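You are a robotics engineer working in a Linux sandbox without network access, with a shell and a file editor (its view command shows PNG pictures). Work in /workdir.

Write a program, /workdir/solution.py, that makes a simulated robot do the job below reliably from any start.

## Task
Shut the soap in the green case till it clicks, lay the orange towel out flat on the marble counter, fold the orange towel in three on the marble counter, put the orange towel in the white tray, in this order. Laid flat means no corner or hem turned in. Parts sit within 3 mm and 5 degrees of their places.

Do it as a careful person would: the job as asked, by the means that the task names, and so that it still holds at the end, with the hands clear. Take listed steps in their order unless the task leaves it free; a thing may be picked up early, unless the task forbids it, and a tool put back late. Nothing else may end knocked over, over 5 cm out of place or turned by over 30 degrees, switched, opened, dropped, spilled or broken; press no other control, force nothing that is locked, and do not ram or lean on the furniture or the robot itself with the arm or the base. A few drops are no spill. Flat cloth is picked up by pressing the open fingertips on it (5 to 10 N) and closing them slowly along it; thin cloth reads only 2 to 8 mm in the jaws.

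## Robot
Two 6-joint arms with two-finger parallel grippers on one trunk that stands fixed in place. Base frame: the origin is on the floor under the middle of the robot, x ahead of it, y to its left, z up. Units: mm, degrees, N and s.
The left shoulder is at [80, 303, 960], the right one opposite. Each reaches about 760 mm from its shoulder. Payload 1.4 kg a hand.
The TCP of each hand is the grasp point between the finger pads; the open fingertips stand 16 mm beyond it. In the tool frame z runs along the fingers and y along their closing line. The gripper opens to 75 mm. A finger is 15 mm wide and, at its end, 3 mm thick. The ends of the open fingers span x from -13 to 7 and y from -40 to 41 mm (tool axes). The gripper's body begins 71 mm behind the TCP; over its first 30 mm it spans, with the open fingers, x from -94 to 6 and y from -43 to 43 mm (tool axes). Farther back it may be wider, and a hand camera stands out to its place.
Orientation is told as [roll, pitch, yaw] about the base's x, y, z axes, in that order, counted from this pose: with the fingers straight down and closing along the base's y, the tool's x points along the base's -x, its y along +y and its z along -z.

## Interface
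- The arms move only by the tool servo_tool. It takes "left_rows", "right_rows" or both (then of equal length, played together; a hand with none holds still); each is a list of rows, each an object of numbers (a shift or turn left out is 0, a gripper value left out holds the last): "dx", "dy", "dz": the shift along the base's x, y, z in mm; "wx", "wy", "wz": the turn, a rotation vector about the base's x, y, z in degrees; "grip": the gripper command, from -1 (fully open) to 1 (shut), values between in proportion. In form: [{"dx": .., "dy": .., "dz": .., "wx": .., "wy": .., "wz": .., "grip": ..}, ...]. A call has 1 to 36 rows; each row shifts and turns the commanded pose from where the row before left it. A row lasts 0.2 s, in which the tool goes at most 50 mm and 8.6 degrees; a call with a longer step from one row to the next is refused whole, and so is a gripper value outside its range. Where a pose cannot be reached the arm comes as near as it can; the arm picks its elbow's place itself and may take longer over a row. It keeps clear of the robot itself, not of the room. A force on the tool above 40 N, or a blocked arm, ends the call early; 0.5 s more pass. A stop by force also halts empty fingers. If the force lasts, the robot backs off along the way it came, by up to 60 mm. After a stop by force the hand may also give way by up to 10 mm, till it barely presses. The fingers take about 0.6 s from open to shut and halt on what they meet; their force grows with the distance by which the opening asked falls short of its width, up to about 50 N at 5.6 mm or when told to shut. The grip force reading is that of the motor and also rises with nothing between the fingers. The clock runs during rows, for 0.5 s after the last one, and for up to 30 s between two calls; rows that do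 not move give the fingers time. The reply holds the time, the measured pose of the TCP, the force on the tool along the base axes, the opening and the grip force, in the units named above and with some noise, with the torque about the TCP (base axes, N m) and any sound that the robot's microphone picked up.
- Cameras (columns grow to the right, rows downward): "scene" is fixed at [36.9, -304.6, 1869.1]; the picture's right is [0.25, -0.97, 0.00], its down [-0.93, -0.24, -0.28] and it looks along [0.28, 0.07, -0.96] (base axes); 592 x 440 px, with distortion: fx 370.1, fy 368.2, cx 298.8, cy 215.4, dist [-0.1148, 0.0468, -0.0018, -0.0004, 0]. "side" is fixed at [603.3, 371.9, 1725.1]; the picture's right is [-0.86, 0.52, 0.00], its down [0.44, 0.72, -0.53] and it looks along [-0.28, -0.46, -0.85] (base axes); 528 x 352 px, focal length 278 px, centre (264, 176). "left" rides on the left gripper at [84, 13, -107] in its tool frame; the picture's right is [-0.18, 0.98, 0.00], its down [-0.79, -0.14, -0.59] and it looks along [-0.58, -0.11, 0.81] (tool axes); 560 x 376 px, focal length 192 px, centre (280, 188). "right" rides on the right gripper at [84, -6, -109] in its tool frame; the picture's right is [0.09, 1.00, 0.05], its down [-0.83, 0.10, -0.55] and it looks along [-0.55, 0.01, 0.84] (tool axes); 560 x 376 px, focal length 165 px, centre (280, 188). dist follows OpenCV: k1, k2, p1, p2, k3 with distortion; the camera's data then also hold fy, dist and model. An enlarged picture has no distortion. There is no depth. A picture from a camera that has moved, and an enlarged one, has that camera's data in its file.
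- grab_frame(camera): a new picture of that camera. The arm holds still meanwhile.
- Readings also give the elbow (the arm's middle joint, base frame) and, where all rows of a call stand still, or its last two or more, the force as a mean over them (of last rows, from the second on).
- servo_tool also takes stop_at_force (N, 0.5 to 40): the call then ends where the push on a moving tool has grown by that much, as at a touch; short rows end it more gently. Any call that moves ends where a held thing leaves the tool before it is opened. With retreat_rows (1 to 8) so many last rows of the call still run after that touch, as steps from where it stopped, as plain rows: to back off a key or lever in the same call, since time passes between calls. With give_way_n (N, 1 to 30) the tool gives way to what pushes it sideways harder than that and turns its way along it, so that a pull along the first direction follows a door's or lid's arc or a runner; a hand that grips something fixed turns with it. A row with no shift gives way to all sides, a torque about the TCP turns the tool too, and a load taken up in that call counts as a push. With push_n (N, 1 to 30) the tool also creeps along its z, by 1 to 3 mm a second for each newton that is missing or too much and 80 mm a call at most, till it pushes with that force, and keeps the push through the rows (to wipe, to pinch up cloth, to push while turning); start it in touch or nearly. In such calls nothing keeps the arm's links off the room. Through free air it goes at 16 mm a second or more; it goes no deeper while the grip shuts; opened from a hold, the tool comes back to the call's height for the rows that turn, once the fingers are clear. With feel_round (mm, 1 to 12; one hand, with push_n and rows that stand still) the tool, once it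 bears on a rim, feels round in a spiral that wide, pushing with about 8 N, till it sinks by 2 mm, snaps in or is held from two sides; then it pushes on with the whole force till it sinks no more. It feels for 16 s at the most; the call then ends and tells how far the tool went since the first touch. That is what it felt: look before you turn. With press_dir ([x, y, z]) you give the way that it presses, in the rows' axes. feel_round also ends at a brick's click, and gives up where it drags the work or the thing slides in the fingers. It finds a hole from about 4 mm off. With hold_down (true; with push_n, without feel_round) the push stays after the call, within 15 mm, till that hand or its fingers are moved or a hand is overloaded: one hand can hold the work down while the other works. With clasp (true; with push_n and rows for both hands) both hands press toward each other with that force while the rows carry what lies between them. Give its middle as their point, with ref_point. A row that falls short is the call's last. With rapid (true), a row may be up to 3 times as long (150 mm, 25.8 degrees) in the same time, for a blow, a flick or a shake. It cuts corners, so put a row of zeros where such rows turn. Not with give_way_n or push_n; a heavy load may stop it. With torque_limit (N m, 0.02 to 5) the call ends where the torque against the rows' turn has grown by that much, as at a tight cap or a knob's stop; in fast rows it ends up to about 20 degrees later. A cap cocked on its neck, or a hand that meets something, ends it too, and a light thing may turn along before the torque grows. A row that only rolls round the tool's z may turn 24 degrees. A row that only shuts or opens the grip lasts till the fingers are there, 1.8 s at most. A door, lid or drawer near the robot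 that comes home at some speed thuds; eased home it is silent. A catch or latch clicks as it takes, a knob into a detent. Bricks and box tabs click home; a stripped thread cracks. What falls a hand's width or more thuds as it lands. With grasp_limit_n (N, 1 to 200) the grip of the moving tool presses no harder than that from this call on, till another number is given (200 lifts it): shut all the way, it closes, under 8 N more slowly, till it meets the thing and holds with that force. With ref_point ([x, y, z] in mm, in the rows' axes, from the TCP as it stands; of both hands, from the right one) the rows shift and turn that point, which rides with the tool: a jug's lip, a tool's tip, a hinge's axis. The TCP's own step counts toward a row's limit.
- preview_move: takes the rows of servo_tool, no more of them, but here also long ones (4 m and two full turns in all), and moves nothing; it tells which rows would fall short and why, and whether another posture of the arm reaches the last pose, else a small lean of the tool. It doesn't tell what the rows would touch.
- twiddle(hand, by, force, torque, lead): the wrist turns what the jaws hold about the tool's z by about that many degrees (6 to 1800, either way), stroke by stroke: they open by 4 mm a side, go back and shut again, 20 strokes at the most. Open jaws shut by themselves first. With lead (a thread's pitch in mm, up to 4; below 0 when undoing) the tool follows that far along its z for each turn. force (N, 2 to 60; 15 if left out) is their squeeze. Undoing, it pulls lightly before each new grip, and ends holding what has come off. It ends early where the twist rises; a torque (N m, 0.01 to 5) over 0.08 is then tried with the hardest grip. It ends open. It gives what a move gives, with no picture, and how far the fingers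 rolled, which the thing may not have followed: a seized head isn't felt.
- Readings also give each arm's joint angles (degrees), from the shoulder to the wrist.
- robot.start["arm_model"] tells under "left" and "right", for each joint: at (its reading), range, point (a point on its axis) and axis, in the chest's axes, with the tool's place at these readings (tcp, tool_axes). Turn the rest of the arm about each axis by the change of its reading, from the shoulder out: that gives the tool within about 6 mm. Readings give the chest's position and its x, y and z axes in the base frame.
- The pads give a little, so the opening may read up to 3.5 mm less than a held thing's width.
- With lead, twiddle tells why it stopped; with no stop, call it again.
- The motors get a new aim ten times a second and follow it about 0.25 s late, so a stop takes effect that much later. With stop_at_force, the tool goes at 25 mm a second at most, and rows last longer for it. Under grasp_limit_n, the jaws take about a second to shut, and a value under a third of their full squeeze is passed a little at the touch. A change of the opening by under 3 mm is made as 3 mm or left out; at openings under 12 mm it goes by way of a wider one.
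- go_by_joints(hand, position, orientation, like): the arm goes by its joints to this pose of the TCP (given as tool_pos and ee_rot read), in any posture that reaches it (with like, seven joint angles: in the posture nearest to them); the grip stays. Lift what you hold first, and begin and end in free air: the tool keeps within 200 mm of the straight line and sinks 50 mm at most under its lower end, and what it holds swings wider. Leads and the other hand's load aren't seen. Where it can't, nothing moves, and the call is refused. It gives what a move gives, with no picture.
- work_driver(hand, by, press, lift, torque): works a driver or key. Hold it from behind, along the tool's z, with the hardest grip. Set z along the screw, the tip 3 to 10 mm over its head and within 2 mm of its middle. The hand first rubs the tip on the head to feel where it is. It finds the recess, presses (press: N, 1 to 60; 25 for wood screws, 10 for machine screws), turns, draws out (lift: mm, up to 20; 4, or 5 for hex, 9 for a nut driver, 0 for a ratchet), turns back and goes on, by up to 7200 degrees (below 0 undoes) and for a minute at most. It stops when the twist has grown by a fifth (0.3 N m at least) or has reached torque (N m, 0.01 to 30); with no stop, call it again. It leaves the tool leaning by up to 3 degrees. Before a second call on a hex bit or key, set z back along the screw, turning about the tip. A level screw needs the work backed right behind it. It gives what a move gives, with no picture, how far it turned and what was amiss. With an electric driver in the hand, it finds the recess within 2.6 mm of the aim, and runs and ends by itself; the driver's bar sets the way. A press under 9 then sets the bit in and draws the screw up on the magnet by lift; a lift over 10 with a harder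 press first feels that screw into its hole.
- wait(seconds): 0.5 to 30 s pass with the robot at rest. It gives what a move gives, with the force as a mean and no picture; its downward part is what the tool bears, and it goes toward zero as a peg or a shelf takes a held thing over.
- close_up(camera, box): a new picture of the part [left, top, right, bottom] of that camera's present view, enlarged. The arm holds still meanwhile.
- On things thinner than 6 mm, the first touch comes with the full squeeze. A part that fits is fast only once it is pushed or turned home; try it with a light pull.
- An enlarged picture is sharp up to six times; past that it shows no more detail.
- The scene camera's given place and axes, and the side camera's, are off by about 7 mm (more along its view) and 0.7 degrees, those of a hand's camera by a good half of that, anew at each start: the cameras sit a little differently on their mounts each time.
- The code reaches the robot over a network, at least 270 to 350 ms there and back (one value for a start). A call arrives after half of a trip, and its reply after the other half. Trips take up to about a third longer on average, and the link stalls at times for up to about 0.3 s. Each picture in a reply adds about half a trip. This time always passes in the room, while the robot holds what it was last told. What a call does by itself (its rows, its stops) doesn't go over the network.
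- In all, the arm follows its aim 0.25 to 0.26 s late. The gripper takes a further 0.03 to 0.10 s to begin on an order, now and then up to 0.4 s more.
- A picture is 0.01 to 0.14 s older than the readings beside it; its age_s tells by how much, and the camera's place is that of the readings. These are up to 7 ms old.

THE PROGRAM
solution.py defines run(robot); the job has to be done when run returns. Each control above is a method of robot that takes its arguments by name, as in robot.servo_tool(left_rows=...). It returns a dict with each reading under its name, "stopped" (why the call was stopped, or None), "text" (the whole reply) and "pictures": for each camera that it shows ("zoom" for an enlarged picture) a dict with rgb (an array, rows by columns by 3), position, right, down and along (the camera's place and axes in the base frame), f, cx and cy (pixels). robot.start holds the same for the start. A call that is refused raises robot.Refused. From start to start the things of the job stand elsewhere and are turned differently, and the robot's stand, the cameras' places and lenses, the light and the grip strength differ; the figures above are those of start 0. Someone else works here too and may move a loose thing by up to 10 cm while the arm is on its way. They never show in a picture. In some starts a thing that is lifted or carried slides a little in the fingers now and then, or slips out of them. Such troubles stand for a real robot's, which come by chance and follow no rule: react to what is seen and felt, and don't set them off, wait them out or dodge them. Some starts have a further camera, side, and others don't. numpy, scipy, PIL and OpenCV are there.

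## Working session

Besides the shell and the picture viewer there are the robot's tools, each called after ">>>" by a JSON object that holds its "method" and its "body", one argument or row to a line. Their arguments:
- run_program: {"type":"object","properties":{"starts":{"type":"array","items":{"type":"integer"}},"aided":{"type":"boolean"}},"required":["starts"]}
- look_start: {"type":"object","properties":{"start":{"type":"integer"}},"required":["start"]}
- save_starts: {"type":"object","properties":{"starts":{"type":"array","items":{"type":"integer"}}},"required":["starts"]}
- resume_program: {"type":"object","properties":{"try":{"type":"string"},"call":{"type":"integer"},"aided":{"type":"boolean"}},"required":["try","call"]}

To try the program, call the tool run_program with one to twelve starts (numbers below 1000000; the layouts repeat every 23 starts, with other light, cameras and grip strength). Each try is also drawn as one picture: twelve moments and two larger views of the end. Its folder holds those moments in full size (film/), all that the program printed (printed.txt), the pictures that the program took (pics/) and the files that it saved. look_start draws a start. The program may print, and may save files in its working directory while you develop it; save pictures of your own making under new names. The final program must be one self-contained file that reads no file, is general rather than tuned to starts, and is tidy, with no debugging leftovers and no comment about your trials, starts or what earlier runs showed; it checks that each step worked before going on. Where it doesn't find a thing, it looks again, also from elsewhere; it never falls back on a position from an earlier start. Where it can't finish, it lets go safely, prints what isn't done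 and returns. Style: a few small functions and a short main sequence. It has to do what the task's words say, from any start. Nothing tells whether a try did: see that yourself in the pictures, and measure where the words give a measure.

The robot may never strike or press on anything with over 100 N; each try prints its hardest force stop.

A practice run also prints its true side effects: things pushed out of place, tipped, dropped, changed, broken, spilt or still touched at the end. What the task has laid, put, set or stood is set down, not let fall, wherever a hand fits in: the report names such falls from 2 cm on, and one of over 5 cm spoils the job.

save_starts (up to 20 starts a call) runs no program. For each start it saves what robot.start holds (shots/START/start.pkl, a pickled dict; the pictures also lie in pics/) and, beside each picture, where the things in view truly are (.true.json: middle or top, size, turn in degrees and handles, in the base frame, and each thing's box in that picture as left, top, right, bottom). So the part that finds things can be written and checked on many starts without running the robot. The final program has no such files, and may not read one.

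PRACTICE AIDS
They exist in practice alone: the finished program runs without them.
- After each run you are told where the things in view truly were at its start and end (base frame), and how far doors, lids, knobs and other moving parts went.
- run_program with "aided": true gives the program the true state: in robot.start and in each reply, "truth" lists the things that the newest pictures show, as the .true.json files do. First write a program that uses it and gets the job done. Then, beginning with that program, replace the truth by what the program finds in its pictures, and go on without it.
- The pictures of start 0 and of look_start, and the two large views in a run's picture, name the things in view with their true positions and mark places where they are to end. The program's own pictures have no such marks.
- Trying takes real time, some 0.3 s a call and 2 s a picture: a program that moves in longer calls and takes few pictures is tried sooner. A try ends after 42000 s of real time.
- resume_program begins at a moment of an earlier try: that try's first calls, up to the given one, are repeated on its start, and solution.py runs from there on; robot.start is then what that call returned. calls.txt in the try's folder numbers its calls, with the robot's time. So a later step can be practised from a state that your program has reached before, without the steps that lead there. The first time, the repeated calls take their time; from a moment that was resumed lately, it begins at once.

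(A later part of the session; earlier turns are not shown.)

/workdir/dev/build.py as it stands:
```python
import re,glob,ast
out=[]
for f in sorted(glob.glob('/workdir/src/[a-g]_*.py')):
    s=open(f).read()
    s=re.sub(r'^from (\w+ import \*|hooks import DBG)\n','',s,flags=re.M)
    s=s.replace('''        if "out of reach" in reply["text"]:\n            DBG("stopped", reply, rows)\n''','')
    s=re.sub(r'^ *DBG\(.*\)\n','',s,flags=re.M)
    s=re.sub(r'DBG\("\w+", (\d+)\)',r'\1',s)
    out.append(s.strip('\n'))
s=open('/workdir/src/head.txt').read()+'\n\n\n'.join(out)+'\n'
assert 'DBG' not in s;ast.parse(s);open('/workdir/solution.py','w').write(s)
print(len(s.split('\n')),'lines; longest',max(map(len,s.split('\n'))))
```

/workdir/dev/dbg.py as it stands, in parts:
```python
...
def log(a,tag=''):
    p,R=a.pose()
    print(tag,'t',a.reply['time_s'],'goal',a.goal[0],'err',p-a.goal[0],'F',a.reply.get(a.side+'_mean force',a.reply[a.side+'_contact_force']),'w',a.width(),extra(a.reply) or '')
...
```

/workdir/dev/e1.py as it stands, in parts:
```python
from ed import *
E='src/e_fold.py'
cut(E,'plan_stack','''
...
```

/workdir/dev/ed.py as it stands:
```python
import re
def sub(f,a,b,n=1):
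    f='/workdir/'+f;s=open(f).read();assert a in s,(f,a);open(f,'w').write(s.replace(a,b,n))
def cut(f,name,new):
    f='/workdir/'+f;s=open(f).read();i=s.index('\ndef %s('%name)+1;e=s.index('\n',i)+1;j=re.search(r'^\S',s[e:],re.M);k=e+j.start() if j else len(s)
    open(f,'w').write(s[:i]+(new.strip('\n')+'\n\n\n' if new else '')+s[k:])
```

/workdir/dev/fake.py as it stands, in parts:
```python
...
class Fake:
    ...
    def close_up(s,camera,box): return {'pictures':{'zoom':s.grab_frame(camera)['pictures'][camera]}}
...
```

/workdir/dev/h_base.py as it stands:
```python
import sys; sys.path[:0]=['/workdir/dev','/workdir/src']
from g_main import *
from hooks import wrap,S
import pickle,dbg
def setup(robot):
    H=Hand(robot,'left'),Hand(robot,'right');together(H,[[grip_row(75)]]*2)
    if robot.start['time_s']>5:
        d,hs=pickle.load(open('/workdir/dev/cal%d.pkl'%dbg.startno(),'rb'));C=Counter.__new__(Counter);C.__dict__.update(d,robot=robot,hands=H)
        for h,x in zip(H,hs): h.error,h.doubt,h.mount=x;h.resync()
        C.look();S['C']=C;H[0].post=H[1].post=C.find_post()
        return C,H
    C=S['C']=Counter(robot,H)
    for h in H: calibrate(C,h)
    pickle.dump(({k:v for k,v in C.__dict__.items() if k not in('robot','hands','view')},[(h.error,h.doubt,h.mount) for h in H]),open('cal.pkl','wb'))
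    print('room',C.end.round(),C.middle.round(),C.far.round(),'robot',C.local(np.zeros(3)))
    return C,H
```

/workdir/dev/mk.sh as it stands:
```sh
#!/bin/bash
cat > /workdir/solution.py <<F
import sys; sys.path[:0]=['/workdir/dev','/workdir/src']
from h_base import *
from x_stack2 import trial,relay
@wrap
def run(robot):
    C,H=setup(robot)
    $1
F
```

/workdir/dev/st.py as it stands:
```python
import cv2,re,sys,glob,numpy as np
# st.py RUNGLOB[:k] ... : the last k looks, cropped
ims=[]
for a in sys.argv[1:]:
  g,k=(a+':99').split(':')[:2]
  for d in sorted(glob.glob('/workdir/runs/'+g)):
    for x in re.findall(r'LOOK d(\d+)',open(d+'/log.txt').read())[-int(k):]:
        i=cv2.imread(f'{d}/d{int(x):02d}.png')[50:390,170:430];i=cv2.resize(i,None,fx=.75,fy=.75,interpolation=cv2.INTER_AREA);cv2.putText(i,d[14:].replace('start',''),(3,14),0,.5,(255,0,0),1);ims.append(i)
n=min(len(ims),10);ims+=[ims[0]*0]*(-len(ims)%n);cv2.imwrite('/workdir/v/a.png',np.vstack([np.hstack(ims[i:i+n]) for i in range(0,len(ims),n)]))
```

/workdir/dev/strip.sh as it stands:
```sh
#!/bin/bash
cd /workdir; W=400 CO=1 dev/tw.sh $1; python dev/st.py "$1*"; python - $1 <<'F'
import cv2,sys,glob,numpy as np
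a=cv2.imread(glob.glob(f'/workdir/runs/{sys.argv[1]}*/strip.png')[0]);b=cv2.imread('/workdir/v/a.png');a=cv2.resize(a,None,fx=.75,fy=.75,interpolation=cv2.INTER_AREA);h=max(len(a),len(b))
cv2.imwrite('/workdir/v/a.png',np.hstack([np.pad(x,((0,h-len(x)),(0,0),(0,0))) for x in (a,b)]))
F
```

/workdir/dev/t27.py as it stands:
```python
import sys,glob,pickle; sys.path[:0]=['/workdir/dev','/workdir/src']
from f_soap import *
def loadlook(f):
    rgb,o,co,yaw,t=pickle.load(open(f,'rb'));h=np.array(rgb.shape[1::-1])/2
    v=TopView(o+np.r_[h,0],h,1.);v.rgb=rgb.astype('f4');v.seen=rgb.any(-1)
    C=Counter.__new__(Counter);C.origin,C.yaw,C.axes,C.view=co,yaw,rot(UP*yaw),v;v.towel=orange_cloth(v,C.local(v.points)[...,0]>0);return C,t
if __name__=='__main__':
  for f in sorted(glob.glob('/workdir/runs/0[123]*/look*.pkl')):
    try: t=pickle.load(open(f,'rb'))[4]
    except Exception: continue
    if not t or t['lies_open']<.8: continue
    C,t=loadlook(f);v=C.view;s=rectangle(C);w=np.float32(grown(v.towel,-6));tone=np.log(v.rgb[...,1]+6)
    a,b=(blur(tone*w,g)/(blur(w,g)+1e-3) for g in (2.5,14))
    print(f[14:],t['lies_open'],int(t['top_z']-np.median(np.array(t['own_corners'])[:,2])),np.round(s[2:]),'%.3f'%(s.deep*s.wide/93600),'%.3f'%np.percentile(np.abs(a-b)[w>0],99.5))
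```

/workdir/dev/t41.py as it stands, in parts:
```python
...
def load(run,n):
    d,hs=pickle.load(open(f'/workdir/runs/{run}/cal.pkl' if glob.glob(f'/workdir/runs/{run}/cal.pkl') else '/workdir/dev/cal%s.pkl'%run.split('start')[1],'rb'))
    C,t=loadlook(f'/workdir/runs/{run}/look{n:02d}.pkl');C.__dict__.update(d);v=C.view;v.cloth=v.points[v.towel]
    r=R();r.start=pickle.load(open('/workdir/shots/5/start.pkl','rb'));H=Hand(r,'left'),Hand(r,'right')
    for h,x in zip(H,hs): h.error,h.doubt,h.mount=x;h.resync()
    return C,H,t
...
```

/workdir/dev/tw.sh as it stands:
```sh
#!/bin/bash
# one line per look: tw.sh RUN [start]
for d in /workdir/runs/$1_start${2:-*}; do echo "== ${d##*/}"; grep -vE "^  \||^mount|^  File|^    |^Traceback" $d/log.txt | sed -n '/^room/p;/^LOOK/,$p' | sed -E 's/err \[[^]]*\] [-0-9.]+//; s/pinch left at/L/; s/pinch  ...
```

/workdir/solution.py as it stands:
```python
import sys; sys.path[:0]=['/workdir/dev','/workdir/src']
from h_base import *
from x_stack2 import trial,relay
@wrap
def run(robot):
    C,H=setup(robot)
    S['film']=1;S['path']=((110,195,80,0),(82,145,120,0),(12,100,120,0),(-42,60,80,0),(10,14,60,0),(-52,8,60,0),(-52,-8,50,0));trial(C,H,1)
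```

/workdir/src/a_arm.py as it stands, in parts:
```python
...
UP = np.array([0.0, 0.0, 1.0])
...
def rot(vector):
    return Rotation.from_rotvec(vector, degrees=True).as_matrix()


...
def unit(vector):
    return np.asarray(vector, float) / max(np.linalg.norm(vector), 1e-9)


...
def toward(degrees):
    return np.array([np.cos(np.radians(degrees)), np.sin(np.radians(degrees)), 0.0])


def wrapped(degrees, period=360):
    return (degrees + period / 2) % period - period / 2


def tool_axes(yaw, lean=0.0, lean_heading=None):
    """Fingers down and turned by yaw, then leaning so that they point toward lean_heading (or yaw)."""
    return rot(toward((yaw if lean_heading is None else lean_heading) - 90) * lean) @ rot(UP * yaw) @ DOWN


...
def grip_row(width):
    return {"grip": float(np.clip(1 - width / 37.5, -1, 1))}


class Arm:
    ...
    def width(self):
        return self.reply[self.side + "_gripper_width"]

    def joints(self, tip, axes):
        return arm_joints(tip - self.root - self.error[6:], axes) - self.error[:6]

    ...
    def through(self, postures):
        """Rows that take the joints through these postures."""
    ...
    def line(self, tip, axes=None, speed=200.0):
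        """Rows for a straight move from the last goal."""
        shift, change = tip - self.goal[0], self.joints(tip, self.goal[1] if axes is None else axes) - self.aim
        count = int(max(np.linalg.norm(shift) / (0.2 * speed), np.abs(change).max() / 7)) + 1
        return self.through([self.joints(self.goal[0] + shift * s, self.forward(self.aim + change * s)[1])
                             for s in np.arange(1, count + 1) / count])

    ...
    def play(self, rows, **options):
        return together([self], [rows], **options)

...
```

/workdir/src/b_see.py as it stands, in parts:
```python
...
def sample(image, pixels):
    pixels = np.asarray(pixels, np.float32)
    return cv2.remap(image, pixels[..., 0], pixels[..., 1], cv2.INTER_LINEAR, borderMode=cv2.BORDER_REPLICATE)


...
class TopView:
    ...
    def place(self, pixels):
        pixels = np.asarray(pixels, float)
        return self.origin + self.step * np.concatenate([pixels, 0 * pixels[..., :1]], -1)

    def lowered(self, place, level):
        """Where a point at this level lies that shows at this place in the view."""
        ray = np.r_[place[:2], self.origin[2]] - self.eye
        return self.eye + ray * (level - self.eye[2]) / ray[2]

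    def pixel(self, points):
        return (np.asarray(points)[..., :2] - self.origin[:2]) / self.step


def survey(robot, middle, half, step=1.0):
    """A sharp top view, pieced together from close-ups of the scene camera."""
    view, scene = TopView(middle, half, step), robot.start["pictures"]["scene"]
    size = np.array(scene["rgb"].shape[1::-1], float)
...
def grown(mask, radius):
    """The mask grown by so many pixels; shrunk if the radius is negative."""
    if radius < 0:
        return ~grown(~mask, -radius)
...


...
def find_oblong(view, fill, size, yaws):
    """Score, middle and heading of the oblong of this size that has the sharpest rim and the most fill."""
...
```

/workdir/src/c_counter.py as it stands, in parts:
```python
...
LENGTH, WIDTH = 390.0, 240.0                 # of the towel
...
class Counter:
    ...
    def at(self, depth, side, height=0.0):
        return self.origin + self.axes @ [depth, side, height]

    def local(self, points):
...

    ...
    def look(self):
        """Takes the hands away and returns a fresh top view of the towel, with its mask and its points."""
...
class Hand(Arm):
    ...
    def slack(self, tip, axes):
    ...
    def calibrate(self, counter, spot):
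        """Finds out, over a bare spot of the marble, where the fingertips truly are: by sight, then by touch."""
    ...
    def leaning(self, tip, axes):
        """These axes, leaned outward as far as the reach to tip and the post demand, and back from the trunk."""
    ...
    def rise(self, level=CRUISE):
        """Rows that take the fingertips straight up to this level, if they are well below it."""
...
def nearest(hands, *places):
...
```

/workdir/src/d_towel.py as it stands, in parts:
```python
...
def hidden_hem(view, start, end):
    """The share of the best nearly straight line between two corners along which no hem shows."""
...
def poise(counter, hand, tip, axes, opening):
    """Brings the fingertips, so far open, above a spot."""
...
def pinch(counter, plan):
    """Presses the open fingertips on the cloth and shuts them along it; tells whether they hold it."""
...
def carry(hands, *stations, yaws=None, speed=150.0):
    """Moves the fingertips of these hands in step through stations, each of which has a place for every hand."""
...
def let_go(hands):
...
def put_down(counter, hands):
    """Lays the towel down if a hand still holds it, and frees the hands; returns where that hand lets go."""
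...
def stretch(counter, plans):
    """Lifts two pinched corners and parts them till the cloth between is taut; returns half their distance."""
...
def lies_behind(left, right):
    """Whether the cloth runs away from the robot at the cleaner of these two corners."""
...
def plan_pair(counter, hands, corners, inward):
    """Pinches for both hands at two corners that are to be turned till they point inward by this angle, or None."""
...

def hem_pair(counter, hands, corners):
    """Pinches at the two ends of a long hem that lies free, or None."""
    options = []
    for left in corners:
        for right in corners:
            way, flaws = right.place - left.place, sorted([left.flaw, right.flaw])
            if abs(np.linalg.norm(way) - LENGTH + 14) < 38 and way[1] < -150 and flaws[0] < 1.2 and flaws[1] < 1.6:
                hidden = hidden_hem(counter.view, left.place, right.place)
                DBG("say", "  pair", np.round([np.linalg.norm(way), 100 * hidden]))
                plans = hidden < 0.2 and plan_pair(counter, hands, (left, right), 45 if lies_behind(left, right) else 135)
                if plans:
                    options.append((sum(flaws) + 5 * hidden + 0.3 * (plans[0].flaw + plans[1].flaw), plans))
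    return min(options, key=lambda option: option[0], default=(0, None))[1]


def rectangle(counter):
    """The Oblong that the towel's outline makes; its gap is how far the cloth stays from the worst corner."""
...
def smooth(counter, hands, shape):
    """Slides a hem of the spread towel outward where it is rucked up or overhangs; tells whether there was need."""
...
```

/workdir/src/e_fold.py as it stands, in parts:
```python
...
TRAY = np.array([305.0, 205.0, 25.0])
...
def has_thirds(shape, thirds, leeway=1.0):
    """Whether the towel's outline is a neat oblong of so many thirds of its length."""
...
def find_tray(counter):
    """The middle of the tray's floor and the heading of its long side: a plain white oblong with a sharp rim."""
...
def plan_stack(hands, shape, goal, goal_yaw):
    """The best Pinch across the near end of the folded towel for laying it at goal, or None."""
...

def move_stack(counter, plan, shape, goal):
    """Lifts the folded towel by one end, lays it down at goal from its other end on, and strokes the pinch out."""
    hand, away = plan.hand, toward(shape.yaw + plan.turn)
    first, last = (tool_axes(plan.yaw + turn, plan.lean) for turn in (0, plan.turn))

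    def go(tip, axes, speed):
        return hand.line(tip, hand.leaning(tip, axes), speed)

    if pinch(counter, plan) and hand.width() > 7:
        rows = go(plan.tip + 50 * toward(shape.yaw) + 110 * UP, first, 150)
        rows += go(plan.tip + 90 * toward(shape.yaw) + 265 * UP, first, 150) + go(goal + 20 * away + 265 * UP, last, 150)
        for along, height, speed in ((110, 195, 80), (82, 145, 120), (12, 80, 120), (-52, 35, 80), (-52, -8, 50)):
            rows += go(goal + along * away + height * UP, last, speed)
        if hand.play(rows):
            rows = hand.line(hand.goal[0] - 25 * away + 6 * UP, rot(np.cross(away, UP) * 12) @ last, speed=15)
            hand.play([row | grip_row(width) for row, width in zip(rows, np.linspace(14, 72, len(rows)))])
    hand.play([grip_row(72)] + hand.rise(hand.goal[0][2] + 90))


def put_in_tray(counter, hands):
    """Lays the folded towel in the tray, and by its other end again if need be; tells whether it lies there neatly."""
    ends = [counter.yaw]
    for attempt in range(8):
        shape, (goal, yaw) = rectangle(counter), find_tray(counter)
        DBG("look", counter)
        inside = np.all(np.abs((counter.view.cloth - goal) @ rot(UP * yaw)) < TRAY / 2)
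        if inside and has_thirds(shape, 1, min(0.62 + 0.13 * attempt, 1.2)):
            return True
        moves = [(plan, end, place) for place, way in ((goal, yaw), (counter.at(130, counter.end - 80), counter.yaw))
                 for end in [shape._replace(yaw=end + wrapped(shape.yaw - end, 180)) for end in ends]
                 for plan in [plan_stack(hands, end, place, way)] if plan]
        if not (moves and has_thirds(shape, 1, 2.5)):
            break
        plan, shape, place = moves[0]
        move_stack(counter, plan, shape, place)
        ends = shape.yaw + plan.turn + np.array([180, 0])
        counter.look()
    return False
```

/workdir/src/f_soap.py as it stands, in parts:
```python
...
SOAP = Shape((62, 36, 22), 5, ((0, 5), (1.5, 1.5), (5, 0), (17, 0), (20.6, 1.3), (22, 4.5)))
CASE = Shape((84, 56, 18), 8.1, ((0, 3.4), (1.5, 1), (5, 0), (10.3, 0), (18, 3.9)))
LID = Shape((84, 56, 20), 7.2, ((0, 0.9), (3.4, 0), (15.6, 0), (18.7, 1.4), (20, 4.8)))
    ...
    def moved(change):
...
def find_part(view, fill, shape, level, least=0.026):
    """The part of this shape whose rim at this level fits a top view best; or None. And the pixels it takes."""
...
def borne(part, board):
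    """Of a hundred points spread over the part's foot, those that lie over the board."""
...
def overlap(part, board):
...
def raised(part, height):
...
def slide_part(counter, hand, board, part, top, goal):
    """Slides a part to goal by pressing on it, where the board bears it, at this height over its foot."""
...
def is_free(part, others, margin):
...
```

>>> {"method": "resume_program", "body": {
  "try": "059_start121",
  "call": 970
}}

```text
start 121: the program ran to its end; ended at 1918 s after 47 calls; force stops 0; side effects: none; picture: runs/071_start121/film.png
truly, at the start (base frame, mm): green soap case middle [360.0, 200.0, 772.0], turned 171.0 degrees; small soap cake middle [288.0, 190.0, 774.0], turned -1.0 degrees; soap case lid middle [481.0, 269.0, 774.0], turned -53.0 degrees; orange towel middle [370.0, -327.0, 776.0], its own corners [[341.0, -234.0, 761.0], [449.0, -335.0, 760.0], [526.0, -365.0, 763.0], [236.0, -387.0, 763.0]], 35% lying open; marble counter top [376.0, 266.0, 758.0], turned -87.0 degrees; white tray top [380.0, 441.0, 762.0], turned 5.0 degrees; white tray middle [380.0, 441.0, 770.0], turned 5.0 degrees; tablet middle [511.0, -150.0, 764.0], turned -12.0 degrees; tablet middle [520.0, -106.0, 764.0], turned -12.0 degrees; tablet counting tray middle [540.0, -111.0, 763.0], turned -102.0 degrees; tablet middle [550.0, -159.0, 764.0], turned -12.0 degrees; tablet middle [559.0, -115.0, 764.0], turned -12.0 degrees; soap board middle [393.0, 263.0, 761.0], turned 6.0 degrees; tablet middle [568.0, -71.0, 764.0], turned -12.0 degrees; medicine cup middle [511.0, -307.0, 778.0], turned 6.0 degrees; blue face flannel middle [531.0, 663.0, 763.0], its own corners [[505.0, 573.0, 761.0], [506.0, 575.0, 766.0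], [484.0, 741.0, 766.0], [481.0, 740.0, 761.0]], 56% lying open
truly, at the end (base frame, mm): green soap case middle [364.0, 272.0, 773.0], turned 172.0 degrees; soap case lid middle [364.0, 272.0, 786.0], turned -8.0 degrees; orange towel middle [377.0, 418.0, 772.0], its own corners [[502.0, 362.0, 780.0], [488.0, 463.0, 790.0], [265.0, 490.0, 788.0], [261.0, 376.0, 771.0]], 36% lying open; marble counter top [376.0, 266.0, 758.0], turned -87.0 degrees; white tray top [380.0, 441.0, 762.0], turned 5.0 degrees; white tray middle [380.0, 441.0, 770.0], turned 5.0 degrees; grey face flannel middle [402.0, -518.0, 763.0], its own corners [[507.0, -552.0, 761.0], [506.0, -551.0, 766.0], [310.0, -570.0, 766.0], [309.0, -573.0, 761.0]], 55% lying open
truly, parts that move: top hearing drawer slides from 0 (shut) to 380 (open) mm: 67.2 at the start, 67.2 to 67.2 on the way, 67.2 at the end; saturday lid turns from 0 (shut) to 115 (open) degrees: -0 at the start, -0 to -0 on the way, -0 at the end; crusher lever turns from 0 (shut) to 80 (open) degrees: 80 at the start, 80 to 80 on the way, 80 at the end; electric toothbrush power button slides from 0 (shut) to 3 (open) mm: -0 at the start, -0 to -0 on the way, -0 at the end; ultraviolet sanitiser start button slides from 0 (shut) to 3 (open) mm: -0 at the start, -0 to -0 on the way, -0 at the end; top tablet drawer slides from 0 (shut) to 380 (open) mm: 0 at the start, 0 to 0 on the way, 0 at the end
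[0.37, 0.36]
```

```bash
cd /workdir; dev/strip.sh 071
```

```text
== 071_start121

d1 1855s 0.37 251x138 g7 r0.13 L [82 -29] y-81 l0 w 10.6 
d2 1915s 0.36 249x134 g14 r0.22 
```

View /workdir/v/a.png

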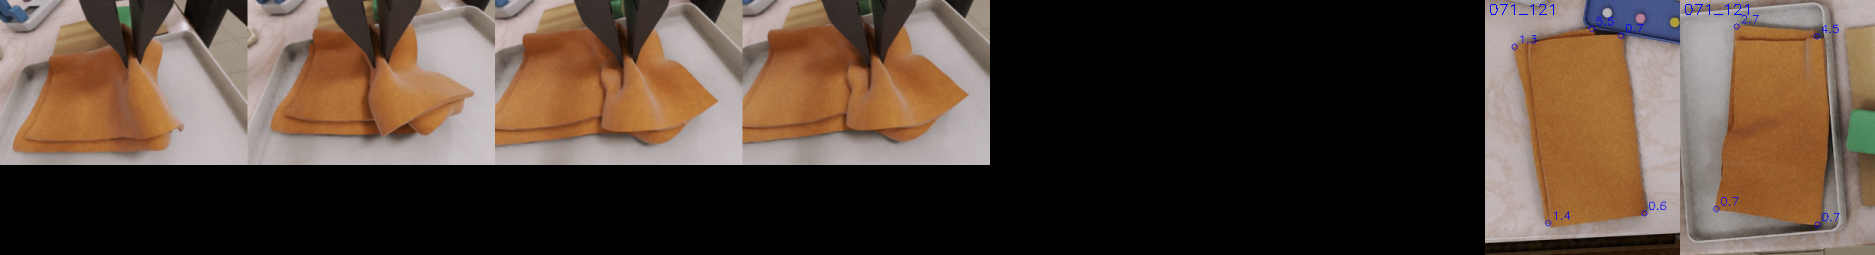

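```bash
cd /workdir && python - <<'F'
import re,glob,pickle,numpy as np,sys,cv2
sys.path[:0]=['dev','src']
np.set_printoptions(precision=0,suppress=True)
for d in sorted(glob.glob('runs/059*')+glob.glob('runs/054*')):
    L=open(d+'/log.txt').read();looks=re.findall(r'LOOK d(\d+)(.*)\n(tray.*)?',L)
    from t41 import load
    from g_main import *
    prev=0
    for i,(n,_,t) in enumerate(looks):
        if t and prev:
            C=load(d[5:],i+1);s=rectangle(C);g=np.array(re.search(r'\[(.*)\]',t)[1].split(),float);y=float(t.split(']')[1].split()[0])
            m=C.local(C.view.lowered(s.middle,780)) if hasattr(C.view,'eye') else C.local(s.middle-(s.middle-[37,-305,765])*15/1100)
            print(d[5:],n,(m-g)[:2],round(s.yaw-y),round(s.deep),round(s.gap),end=' | ')
        prev=bool(t)
    print()
F
```

```text
(no output)
```

```bash
cd /workdir && cat dev/t41.py | head -12; grep -A3 "LOOK d72" runs/059_start121/log.txt | cut -c1-100;  grep -B3 "LOOK d72" runs/059_start121/log.txt | cut -c1-100
```

```text
import sys,glob,pickle; sys.path[:0]=['/workdir/dev','/workdir/src']
from t27 import *
import dbg
class R: pass
def load(run,n):
    d,hs=pickle.load(open(f'/workdir/runs/{run}/cal.pkl' if glob.glob(f'/workdir/runs/{run}/cal.pkl') else '/workdir/dev/cal%s.pkl'%run.split('start')[1],'rb'))
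    C,t=loadlook(f'/workdir/runs/{run}/look{n:02d}.pkl');C.__dict__.update(d);v=C.view;v.cloth=v.points[v.towel]
    r=R();r.start=pickle.load(open('/workdir/shots/5/start.pkl','rb'));H=Hand(r,'left'),Hand(r,'right')
    for h,x in zip(H,hs): h.error,h.doubt,h.mount=x;h.resync()
    return C,H,t
if __name__=='__main__':
  for n in (4,8,13):
LOOK d72 1890s 0.35 236x134 g18 r0.24 0.33 [[306, 381, 7], [299, 480, 26], [67, 502, 0], [105, 417, 
ns   pinch left at [121. 440.] yaw 87 lean 0 err [1.5 0.7 4.7] 9.2 c3 28 w 16.0
tray [172.1 436.5  25. ] 4.25 0.024

  pinch left at [ 82. -30.] yaw -81 lean 0 err [ 0.4 -0.5  5. ] 5.2 c3 60 w 11.0
tray [174.6 436.6  25. ] 4.25 0.024

LOOK d72 1890s 0.35 236x134 g18 r0.24 0.33 [[306, 381, 7], [299, 480, 26], [67, 502, 0], [105, 417, 
```

```bash
cd /workdir && cat > dev/t75.py <<'F'
import re,glob,pickle,numpy as np,sys,cv2
sys.path[:0]=['/workdir/dev','/workdir/src']
from t41 import load
from g_main import *
for d in sorted(sum((glob.glob(f'runs/{r}*') for r in sys.argv[1:]),[])):
    L=open(d+'/log.txt').read();looks=re.findall(r'(?:(tray.*)\n)?\nLOOK d(\d+)',L);prev=0
    for i,(t,n) in enumerate(looks):
        if t and prev==0:
            C=load(d[5:],i+1)[0];s=rectangle(C);g=np.array(re.search(r'\[(.*)\]',t)[1].split(),float);y=float(t.split(']')[1].split()[0])
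            m=C.local(s.middle-(s.middle-[37,-305,765])*15/1100)
            print(d[5:],C.at(*g)[:2].round(),(m-g)[:2].round(),round(s.yaw-y),round(s.deep),round(s.gap))
        prev=bool(t)
F
python dev/t75.py 059 054
```

```text
054_start14 [422. 391.] [ -48. -492.] -1 248 29
054_start15 [619. 258.] [   9. -779.] -10 228 29
054_start18 [559. 370.] [-114. -458.] 12 115 29
054_start3 [388. 180.] [ -52. -508.] 2 243 19
054_start45 [615. 227.] [ -86. -472.] 5 232 5
059_start115 [531. 139.] [ -61. -523.] -1 246 7
059_start115 [531. 139.] [ -59. -527.] 0 251 8
059_start115 [531. 139.] [ -62. -521.] 1 247 7
059_start116 [615. 419.] [ -77. -493.] 0 212 9
059_start117 [416. 341.] [ -48. -533.] -8 237 33
059_start120 [527. 302.] [ -50. -494.] 7 252 26
059_start121 [372. 429.] [ -33. -511.] 4 238 19
059_start123 [452. 389.] [ -66. -530.] -2 240 26
059_start124 [420. 272.] [ -56. -523.] 1 251 7
```

```bash
cd /workdir && sed -i "s|C=load(d\[5:\],i+1)\[0\]|C=load(d[5:],sorted(int(re.search(r'look(\\\\d+)',f)[1]) for f in glob.glob(d+'/look*.pkl'))[i])[0]|" dev/t75.py; python dev/t75.py 059 054
```

```text
054_start14 [422. 391.] [-15.  -7.] 0 261 5
054_start15 [619. 258.] [ -73. -334.] -2 232 12
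054_start18 [559. 370.] [-10.   4.] 3 239 6
054_start3 [388. 180.] [-11.  11.] 9 259 5
054_start45 [615. 227.] [ -68. -311.] 21 244 9
059_start115 [531. 139.] [-3. 19.] 5 239 15
059_start115 [531. 139.] [13.  3.] -6 231 20
059_start115 [531. 139.] [11. 19.] 8 239 8
059_start116 [615. 419.] [-15. -11.] 2 243 7
059_start117 [416. 341.] [ -1. -11.] -7 242 18
059_start120 [527. 302.] [18.  3.] 5 231 8
059_start121 [372. 429.] [ -3. -11.] -7 236 19
059_start123 [452. 389.] [-3. -6.] -1 256 8
059_start124 [420. 272.] [-15.  -9.] 3 256 8
```

```bash
cd /workdir && dev/mk.sh "S['path']=((110,195,80,0),(82,145,120,0),(-40,60,110,0),(8,14,60,0),(-52,8,60,0),(-52,-8,50,0));trial(C,H,3)"
```

```text
(no output)
```

>>> {"method": "resume_program", "body": {
  "try": "059_start121",
  "call": 970
}}

```text
start 121: the program ran to its end; ended at 2008 s after 84 calls; force stops 0; side effects: none; picture: runs/072_start121/film.png
truly, at the start (base frame, mm): green soap case middle [360.0, 200.0, 772.0], turned 171.0 degrees; small soap cake middle [288.0, 190.0, 774.0], turned -1.0 degrees; soap case lid middle [481.0, 269.0, 774.0], turned -53.0 degrees; orange towel middle [370.0, -327.0, 776.0], its own corners [[341.0, -234.0, 761.0], [449.0, -335.0, 760.0], [526.0, -365.0, 763.0], [236.0, -387.0, 763.0]], 35% lying open; marble counter top [376.0, 266.0, 758.0], turned -87.0 degrees; white tray top [380.0, 441.0, 762.0], turned 5.0 degrees; white tray middle [380.0, 441.0, 770.0], turned 5.0 degrees; tablet middle [511.0, -150.0, 764.0], turned -12.0 degrees; tablet middle [520.0, -106.0, 764.0], turned -12.0 degrees; tablet counting tray middle [540.0, -111.0, 763.0], turned -102.0 degrees; tablet middle [550.0, -159.0, 764.0], turned -12.0 degrees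; tablet middle [559.0, -115.0, 764.0], turned -12.0 degrees; soap board middle [393.0, 263.0, 761.0], turned 6.0 degrees; tablet middle [568.0, -71.0, 764.0], turned -12.0 degrees; medicine cup middle [511.0, -307.0, 778.0], turned 6.0 degrees; blue face flannel middle [531.0, 663.0, 763.0], its own corners [[505.0, 573.0, 761.0], [506.0, 575.0, 766.0], [484.0, 741.0, 766.0], [481.0, 740.0, 761.0]], 56% lying open
truly, at the end (base frame, mm): green soap case middle [364.0, 272.0, 773.0], turned 172.0 degrees; soap case lid middle [364.0, 272.0, 786.0], turned -8.0 degrees; orange towel middle [367.0, 426.0, 775.0], its own corners [[251.0, 479.0, 773.0], [262.0, 363.0, 791.0], [484.0, 364.0, 787.0], [478.0, 478.0, 771.0]], 32% lying open; marble counter top [376.0, 266.0, 758.0], turned -87.0 degrees; white tray top [380.0, 441.0, 762.0], turned 5.0 degrees; white tray middle [380.0, 441.0, 770.0], turned 5.0 degrees; grey face flannel middle [402.0, -518.0, 763.0], its own corners [[507.0, -552.0, 761.0], [506.0, -551.0, 766.0], [310.0, -570.0, 766.0], [309.0, -573.0, 761.0]], 55% lying open
truly, parts that move: top hearing drawer slides from 0 (shut) to 380 (open) mm: 67.2 at the start, 67.2 to 67.2 on the way, 67.2 at the end; saturday lid turns from 0 (shut) to 115 (open) degrees: -0 at the start, -0 to -0 on the way, -0 at the end; crusher lever turns from 0 (shut) to 80 (open) degrees: 80 at the start, 80 to 80 on the way, 80 at the end; electric toothbrush power button slides from 0 (shut) to 3 (open) mm: -0 at the start, -0 to -0 on the way, -0 at the end; ultraviolet sanitiser start button slides from 0 (shut) to 3 (open) mm: -0 at the start, -0 to -0 on the way, -0 at the end; top tablet drawer slides from 0 (shut) to 380 (open) mm: 0 at the start, 0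 to 0 on the way, 0 at the end; monday lid turns from 0 (shut) to 115 (open) degrees: -0 at the start, -0 to -0 on the way, -0 at the end; thursday lid turns from 0 (shut) to 115 (open) degrees: -0 at the start, -0 to -0 on the way, -0 at the end
[0.37, 0.37, 0.35, 0.32]
```

>>> {"method": "resume_program", "body": {
  "try": "059_start120",
  "call": 441
}}

```text
start 120: the program ran to its end; ended at 1004 s after 91 calls; force stops 0; side effects: none; picture: runs/073_start120/film.png
truly, at the start (base frame, mm): green soap case middle [463.0, 137.0, 789.0], turned 6.0 degrees; small soap cake middle [373.0, 161.0, 791.0], turned -124.0 degrees; soap case lid middle [558.0, 140.0, 790.0], turned -164.0 degrees; orange towel middle [446.0, -393.0, 792.0], its own corners [[384.0, -315.0, 777.0], [524.0, -375.0, 777.0], [597.0, -343.0, 782.0], [364.0, -482.0, 779.0]], 33% lying open; marble counter top [483.0, 144.0, 774.0], turned -92.0 degrees; white tray top [509.0, 324.0, 778.0], turned -4.0 degrees; white tray middle [509.0, 324.0, 786.0], turned -4.0 degrees; tablet counting tray middle [615.0, -232.0, 779.0], turned -92.0 degrees; medicine cup middle [608.0, -392.0, 794.0], turned -2.0 degrees; soap board middle [478.0, 122.0, 777.0], turned -5.0 degrees; medicine cup middle [678.0, -395.0, 794.0], turned -2.0 degrees
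truly, at the end (base frame, mm): green soap case middle [465.0, 127.0, 789.0], turned 5.0 degrees; soap case lid middle [465.0, 127.0, 802.0], turned -175.0 degrees; orange towel middle [509.0, 321.0, 788.0], its own corners [[409.0, 263.0, 788.0], [391.0, 376.0, 806.0], [634.0, 379.0, 806.0], [629.0, 285.0, 788.0]], 35% lying open; marble counter top [483.0, 144.0, 774.0], turned -92.0 degrees; white tray top [509.0, 324.0, 778.0], turned -4.0 degrees; grey face flannel middle [442.0, -640.0, 779.0], its own corners [[544.0, -683.0, 777.0], [543.0, -682.0, 783.0], [345.0, -684.0, 783.0], [345.0, -688.0, 777.0]], 55% lying open
truly, parts that move: top hearing drawer slides from 0 (shut) to 380 (open) mm: 0 at the start, 0 to 0 on the way, 0 at the end; crusher lever turns from 0 (shut) to 80 (open) degrees: 80 at the start, 80 to 80 on the way, 80 at the end; sunday lid turns from 0 (shut) to 115 (open) degrees: -0 at the start, -0 to -0 on the way, -0 at the end; monday lid turns from 0 (shut) to 115 (open) degrees: -0 at the start, -0 to -0 on the way, -0 at the end; tuesday lid turns from 0 (shut) to 115 (open) degrees: -0 at the start, -0 to -0 on the way, -0 at the end; wednesday lid turns from 0 (shut) to 115 (open) degrees: -0 at the start, -0 to -0 on the way, -0 at the end; thursday lid turns from 0 (shut) to 115 (open) degrees: -0 at the start, -0 to -0 on the way, -0 at the end; friday lid turns from 0 (shut) to 115 (open) degrees: -0 at the start, -0 to -0 on the way, -0 at the end
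[0.38, 0.37, 0.38, 0.37]
```

```bash
cd /workdir; for r in 072 073; do dev/tw.sh $r; done; python dev/st.py '072*' '073*'
```

```text
== 072_start121

d1 1855s 0.37 251x138 g7 r0.13 L [82 -29] y-81 l0 w 11 
d2 1910s 0.37 253x136 g13 r0.28 ns ns L [100 434] y84 l0 w 11 
d3 1955s 0.35 244x132 g6 r0.42 L [76 -20] y-83 l0 w 11 
d4 2005s 0.32 229x130 g4 r0.28 

== 073_start120

d1 836s 0.38 259x136 g8 r0.14 L [73 -176] y-90 l20 w 11.2 
d2 893s 0.37 258x134 g9 r0.15 ns ns L [119 308] y-92 l25 w 11.6 
d3 945s 0.38 258x135 g6 r0.13 L [50 -181] y-91 l20 w 12.9 
d4 1001s 0.37 258x134 g8 r0.14 
```

View /workdir/v/a.png

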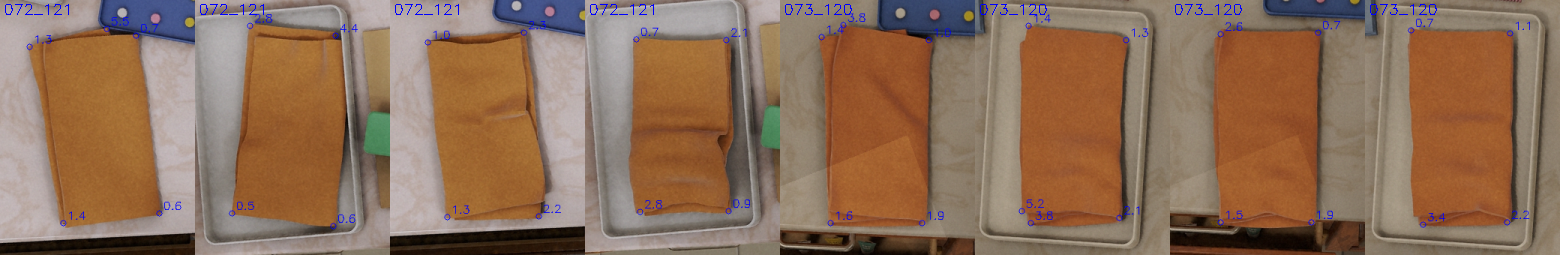

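```bash
cd /workdir/dev && python - <<'F'
from ed import *
cut('src/e_fold.py','move_stack','''def move_stack(counter, plan, shape, goal):
    """Lifts the folded towel by one end and lays it down at goal from its other end on.

    A step back spreads the short end, and the fingers stroke their pinch out as they open."""
    hand, away = plan.hand, toward(shape.yaw + plan.turn)
    first, last = (tool_axes(plan.yaw + turn, plan.lean) for turn in (0, plan.turn))

    def go(tip, axes, speed=150):
        return hand.line(tip, hand.leaning(tip, axes), speed)

    if pinch(counter, plan) and hand.width() > 7:
        rows = go(plan.tip + 50 * toward(shape.yaw) + 110 * UP, first)
        rows += go(plan.tip + 90 * toward(shape.yaw) + 265 * UP, first) + go(goal + 20 * away + 265 * UP, last)
        for along, height in ((110, 195), (82, 145), (-24, 60), (18, 14), (-52, 8), (-52, -8)):
            rows += go(goal + along * away + height * UP, last, 100 if height > 50 else 60)
        if hand.play(rows):
            rows = hand.line(hand.goal[0] - 25 * away + 6 * UP, rot(np.cross(away, UP) * 12) @ last, speed=15)
            hand.play([row | grip_row(width) for row, width in zip(rows, np.linspace(14, 72, len(rows)))])
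    hand.play([grip_row(72)] + hand.rise(hand.goal[0][2] + 90))
''')
cut('src/e_fold.py','put_in_tray','''def put_in_tray(counter, hands):
    """Lays the folded towel in the tray, and by its other end again if need be; tells whether it lies there neatly.

    Where neither hand reaches both it and the tray, it is first laid where the other hand can take over."""
    ends = [counter.yaw]
    for attempt in range(8):
        shape, (goal, yaw) = rectangle(counter), find_tray(counter)
        DBG("look", counter)
        inside = np.all(np.abs((counter.view.cloth - goal) @ rot(UP * yaw)) < TRAY / 2)
        if inside and has_thirds(shape, 1, min(0.72 + 0.12 * attempt, 1.2)):
            return True
        middle = counter.view.lowered(shape.middle, LEVEL + 15) - 15 * UP
        shapes = [shape._replace(middle=middle, yaw=end + wrapped(shape.yaw - end, 180)) for end in ends]
        goals = (goal, yaw), (counter.at(130, counter.end - 80), counter.yaw)
        moves = [(plan_stack(hands, end, *place), end, place[0]) for place, end in product(goals, shapes)]
        move = next((move for move in moves if move[0]), None)
        if not (move and has_thirds(shape, 1, 2.2)):
            break
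        move_stack(counter, *move)
        ends = move[1].yaw + move[0].turn + np.array([180, 0])
        counter.look()
    return False
''')
F
cd ..; awk 'length>120 && !/DBG/ {print FILENAME": "$0}' src/*.py
```

```text
src/b_see.py:                 fine = [(c - a) / max(4 * b - 2 * a - 2 * c, 1e-3) for a, b, c in (scores[v + 1, u:u + 3], scores[v:v + 3, u + 1])]
src/b_see.py:             steps = ndimage.uniform_filter1d(np.gradient(tones, axis=axis).clip(-0.03, 0.03), int(1.6 * length), 1 - axis)
src/c_counter.py: LEVEL = 765.0                                # of the counter as the scene camera is taken to see it; hands calibrate to this
src/c_counter.py:         taken &= view.seen & (places[..., 0] > 20) & ~grown(sample(np.uint8(close.towel), close.pixel(view.points)) > 0, 4)
src/d_towel.py:     return hand.through([hand.joints(tip, hand.leaning(tip, rot(tilt * (1 - s)) @ tool_axes(first + (last - first) * s)))
src/d_towel.py:         farthest = [max(root[0] + np.sqrt(max(630**2 - (side - root[1])**2, 0)), 60) for root, side in zip(roots, sides)]
src/d_towel.py:             way, farthest = [(far - 5, 260), (far - 5, 225), (far - 65, 185), (far - 190, 50), (far - 220, 20)], [far, far]
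src/d_towel.py:                 plans = hidden < 0.2 and plan_pair(counter, hands, (left, right), 45 if lies_behind(left, right) else 135)
src/d_towel.py:     poise(counter, hand, spot, *next((way for way in ways if min(hand.slack(tip, way[0]) for tip in places) > 3), ways[-1]))
src/d_towel.py:         pulls.append((weight, min(counter.far - far, lack + (near < -3) * (WIDTH - far)), counter.at(far - 30, side), 1))
src/d_towel.py:         if share > 0.72 and shape.gap < 25 and shape.wide > LENGTH - 30 and strokes < 4 and smooth(counter, hands, shape):
src/e_fold.py:     return max(shape.gap / 16, abs(shape.deep - WIDTH - 10) / 25, abs(shape.wide - thirds * LENGTH / 3 - 3) / 25) < leeway
src/e_fold.py:         plain = (view.seen & (bright > -0.4) & (warm > -0.25)) * np.clip(0.5 - 10 * warm, 0, 1) / (1 + (veined / 0.008)**2)
src/e_fold.py:         score, middle, yaw = find_oblong(view, np.where(covered, 0.6, plain), TRAY, counter.yaw + np.arange(-30, 31, 1.5))
src/e_fold.py:         if tilt < min(35 - lean, 12) and min(hand.slack(tip - 15 * UP, tool_axes(yaw, lean)), hand.slack(end, leaned)) > 1:
src/f_soap.py:         part, inside = find_part(view, ndimage.binary_fill_holes(green | grown(soapy, 3) & grown(green, 8)), LID, level + 15)
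src/f_soap.py:     camera, seat = counter.robot.close_up(camera="scene", box=box)["pictures"]["zoom"], raised(case, 4)._replace(shape=SOAP)
src/f_soap.py:     spot = top * UP + (borne(part, board).mean(0) - part.foot if part.shape is LID and overlap(part, board) > 0.2 else 0)
src/f_soap.py:     return next((foot for foot, ahead in zip(feet, feet[1:]) if not is_free(part._replace(foot=ahead), others, 6)), feet[-1])
src/f_soap.py:     hand, (height, top) = nearest(hands, board.foot), {SOAP: (12, 22), CASE: (4, 6 if len(others) == 2 else 26), LID: (6, 20)}[part.shape]
src/f_soap.py:             slide_part(counter, plan.hand, board, moved, 20 if moved is lid else 6, moved.foot + 15 * unit(moved.foot - other.foot))
src/g_main.py:     if not any(hand.calibrate(counter, counter.at(depth, side + inward * step)) for depth, step in ((70, 0), (100, 30), (50, 60))):
```

```bash
cd /workdir/dev && python - <<'F'
from ed import *
sub('src/b_see.py','''                fine = [(c - a) / max(4 * b - 2 * a - 2 * c, 1e-3) for a, b, c in (scores[v + 1, u:u + 3], scores[v:v + 3, u + 1])]
''','''                cuts = scores[v + 1, u:u + 3], scores[v:v + 3, u + 1]
                fine = [(c - a) / max(4 * b - 2 * a - 2 * c, 1e-3) for a, b, c in cuts]
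''')
sub('src/b_see.py','''            steps = ndimage.uniform_filter1d(np.gradient(tones, axis=axis).clip(-0.03, 0.03), int(1.6 * length), 1 - axis)
''','''            steps = np.gradient(tones, axis=axis).clip(-0.03, 0.03)
            steps = ndimage.uniform_filter1d(steps, int(1.6 * length), 1 - axis)
''')
sub('src/b_see.py','''    def pixel(self, points):
        return (np.asarray(points)[..., :2] - self.origin[:2]) / self.step
''','''    def pixel(self, points):
        return (np.asarray(points)[..., :2] - self.origin[:2]) / self.step

    def under_towel(self, close):
        """Where in this view the towel of a closer view lies, with a margin."""
        return grown(sample(np.uint8(close.towel), close.pixel(self.points)) > 0, 4)
''')
sub('src/c_counter.py','# of the counter as the scene camera is taken to see it; hands calibrate to this','# the counter\'s level in the top views, to which the hands calibrate')
sub('src/c_counter.py','~grown(sample(np.uint8(close.towel), close.pixel(view.points)) > 0, 4)','~view.under_towel(close)')
sub('src/d_towel.py','''    return hand.through([hand.joints(tip, hand.leaning(tip, rot(tilt * (1 - s)) @ tool_axes(first + (last - first) * s)))
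                         for tip, s in zip(tips, np.arange(1, len(tips) + 1) / len(tips))])
''','''    shares = np.arange(1, len(tips) + 1) / len(tips)
    turns = [rot(tilt * (1 - share)) @ tool_axes(first + (last - first) * share) for share in shares]
    return hand.through([hand.joints(tip, hand.leaning(tip, axes)) for tip, axes in zip(tips, turns)])
''')
cut('src/d_towel.py','spread','''def sweep(counter, hand, side, toward_robot):
    """The way along which a hand, at this side of the counter, lays the hanging towel down."""
    far, (depth, own, _) = counter.far, counter.local(hand.root)
    if toward_robot:
        way = (far - 5, 260), (far - 5, 225), (far - 65, 185), (far - 190, 50), (far - 220, 20)
    else:
        inner, outer = (depth + np.sqrt(max(radius**2 - (side - own)**2, 0)) for radius in (150, 630))
        inner, outer = max(inner, -40), max(outer, 60)
        way = (inner, 250), (inner, 170), (min(far - 100, outer), 50), (min(far - 30, outer), 20)
    return [counter.at(depth, side, height) for depth, height in way]


def spread(counter, plans, toward_robot):
    """Stretches the towel between two corners and lays it down; returns where these are put down."""
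    hands = [plan.hand for plan in plans]
    lifted = all(pinch(counter, plan) for plan in plans) and carry(hands, [hand.goal[0] + 100 * UP for hand in hands])
    half = lifted and stretch(counter, plans)
    if half:
        sides = min(counter.middle, counter.end - 65 - half) + np.array([half, -half])
        stations = list(zip(*[sweep(counter, hand, side, toward_robot) for hand, side in zip(hands, sides)]))
        if carry(hands, *stations[:2]) and carry(hands, *stations[2:], speed=200):
            carry(hands, [tip - 18 * UP for tip in stations[-1]], speed=60)
            let_go(hands)
            return stations[-1]
    return put_down(counter, hands)
''')
cut('src/d_towel.py','hem_pair','''def hem_pair(counter, hands, corners):
    """Pinches at the two ends of a long hem that lies free, or None."""
    options = []
    for left, right in product(corners, corners):
        way, flaws = right.place - left.place, sorted([left.flaw, right.flaw])
        if abs(np.linalg.norm(way) - LENGTH + 14) < 38 and way[1] < -150 and flaws[0] < 1.2 and flaws[1] < 1.6:
            hidden = hidden_hem(counter.view, left.place, right.place)
            DBG("say", "  pair", np.round([np.linalg.norm(way), 100 * hidden]))
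            plans = hidden < 0.2 and plan_pair(counter, hands, (left, right), 45 if lies_behind(left, right) else 135)
            if plans:
                options.append((sum(flaws) + 5 * hidden + 0.3 * (plans[0].flaw + plans[1].flaw), plans))
    return min(options, key=lambda option: option[0], default=(0, None))[1]
''')
sub('src/d_towel.py','''    poise(counter, hand, spot, *next((way for way in ways if min(hand.slack(tip, way[0]) for tip in places) > 3), ways[-1]))
''','''    reaching = (way for way in ways if min(hand.slack(tip, way[0]) for tip in places) > 3)
    poise(counter, hand, spot, *next(reaching, ways[-1]))
''')
sub('src/d_towel.py','''        pulls.append((weight, min(counter.far - far, lack + (near < -3) * (WIDTH - far)), counter.at(far - 30, side), 1))
''','''        overhang = WIDTH - far if near < -3 else 0
        pulls.append((weight, min(counter.far - far, lack + overhang), counter.at(far - 30, side), 1))
''')
sub('src/d_towel.py','''        if share > 0.72 and shape.gap < 25 and shape.wide > LENGTH - 30 and strokes < 4 and smooth(counter, hands, shape):
''','''        spread_out = share > 0.72 and shape.gap < 25 and shape.wide > LENGTH - 30
        if spread_out and strokes < 4 and smooth(counter, hands, shape):
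''')
sub('src/e_fold.py','''    return max(shape.gap / 16, abs(shape.deep - WIDTH - 10) / 25, abs(shape.wide - thirds * LENGTH / 3 - 3) / 25) < leeway
''','''    misfit = max(abs(shape.deep - WIDTH - 10), abs(shape.wide - thirds * LENGTH / 3 - 3))
    return max(shape.gap / 16, misfit / 25) < leeway
''')
sub('src/e_fold.py','''        plain = (view.seen & (bright > -0.4) & (warm > -0.25)) * np.clip(0.5 - 10 * warm, 0, 1) / (1 + (veined / 0.008)**2)
        covered = grown(sample(np.uint8(counter.view.towel), counter.view.pixel(view.points)) > 0, 4)
        score, middle, yaw = find_oblong(view, np.where(covered, 0.6, plain), TRAY, counter.yaw + np.arange(-30, 31, 1.5))
''','''        white = (view.seen & (bright > -0.4) & (warm > -0.25)) * np.clip(0.5 - 10 * warm, 0, 1)
        plain = np.where(view.under_towel(counter.view), 0.6, white / (1 + (veined / 0.008)**2))
        score, middle, yaw = find_oblong(view, plain, TRAY, counter.yaw + np.arange(-30, 31, 1.5))
''')
sub('src/e_fold.py','''        if tilt < min(35 - lean, 12) and min(hand.slack(tip - 15 * UP, tool_axes(yaw, lean)), hand.slack(end, leaned)) > 1:
''','''        slack = min(hand.slack(tip - 15 * UP, tool_axes(yaw, lean)), hand.slack(end, leaned))
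        if tilt < min(35 - lean, 12) and slack > 1:
''')
sub('src/f_soap.py','''        part, inside = find_part(view, ndimage.binary_fill_holes(green | grown(soapy, 3) & grown(green, 8)), LID, level + 15)
''','''        whole = ndimage.binary_fill_holes(green | grown(soapy, 3) & grown(green, 8))
        part, inside = find_part(view, whole, LID, level + 15)
''')
sub('src/f_soap.py','''    camera, seat = counter.robot.close_up(camera="scene", box=box)["pictures"]["zoom"], raised(case, 4)._replace(shape=SOAP)
''','''    camera = counter.robot.close_up(camera="scene", box=box)["pictures"]["zoom"]
    seat = raised(case, 4)._replace(shape=SOAP)
''')
sub('src/f_soap.py','''    spot = top * UP + (borne(part, board).mean(0) - part.foot if part.shape is LID and overlap(part, board) > 0.2 else 0)
''','''    spot = top * UP
    if part.shape is LID and overlap(part, board) > 0.2:
        spot += borne(part, board).mean(0) - part.foot
''')
sub('src/f_soap.py','''    return next((foot for foot, ahead in zip(feet, feet[1:]) if not is_free(part._replace(foot=ahead), others, 6)), feet[-1])
''','''    blocked = (foot for foot, ahead in zip(feet, feet[1:]) if not is_free(part._replace(foot=ahead), others, 6))
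    return next(blocked, feet[-1])
''')
sub('src/f_soap.py','''    hand, (height, top) = nearest(hands, board.foot), {SOAP: (12, 22), CASE: (4, 6 if len(others) == 2 else 26), LID: (6, 20)}[part.shape]
''','''    hand = nearest(hands, board.foot)
    height, top = {SOAP: (12, 22), CASE: (4, 6 if len(others) == 2 else 26), LID: (6, 20)}[part.shape]
''')
sub('src/f_soap.py','''            slide_part(counter, plan.hand, board, moved, 20 if moved is lid else 6, moved.foot + 15 * unit(moved.foot - other.foot))
''','''            goal = moved.foot + 15 * unit(moved.foot - other.foot)
            slide_part(counter, plan.hand, board, moved, 20 if moved is lid else 6, goal)
''')
sub('src/g_main.py','''    if not any(hand.calibrate(counter, counter.at(depth, side + inward * step)) for depth, step in ((70, 0), (100, 30), (50, 60))):
''','''    spots = [counter.at(depth, side + inward * step) for depth, step in ((70, 0), (100, 30), (50, 60))]
    if not any(hand.calibrate(counter, spot) for spot in spots):
''')
F
cd ..; python dev/build.py; python -m pyflakes solution.py 2>&1 | head
```

```text
1621 lines; longest 120
python3.13: No module named pyflakes
```

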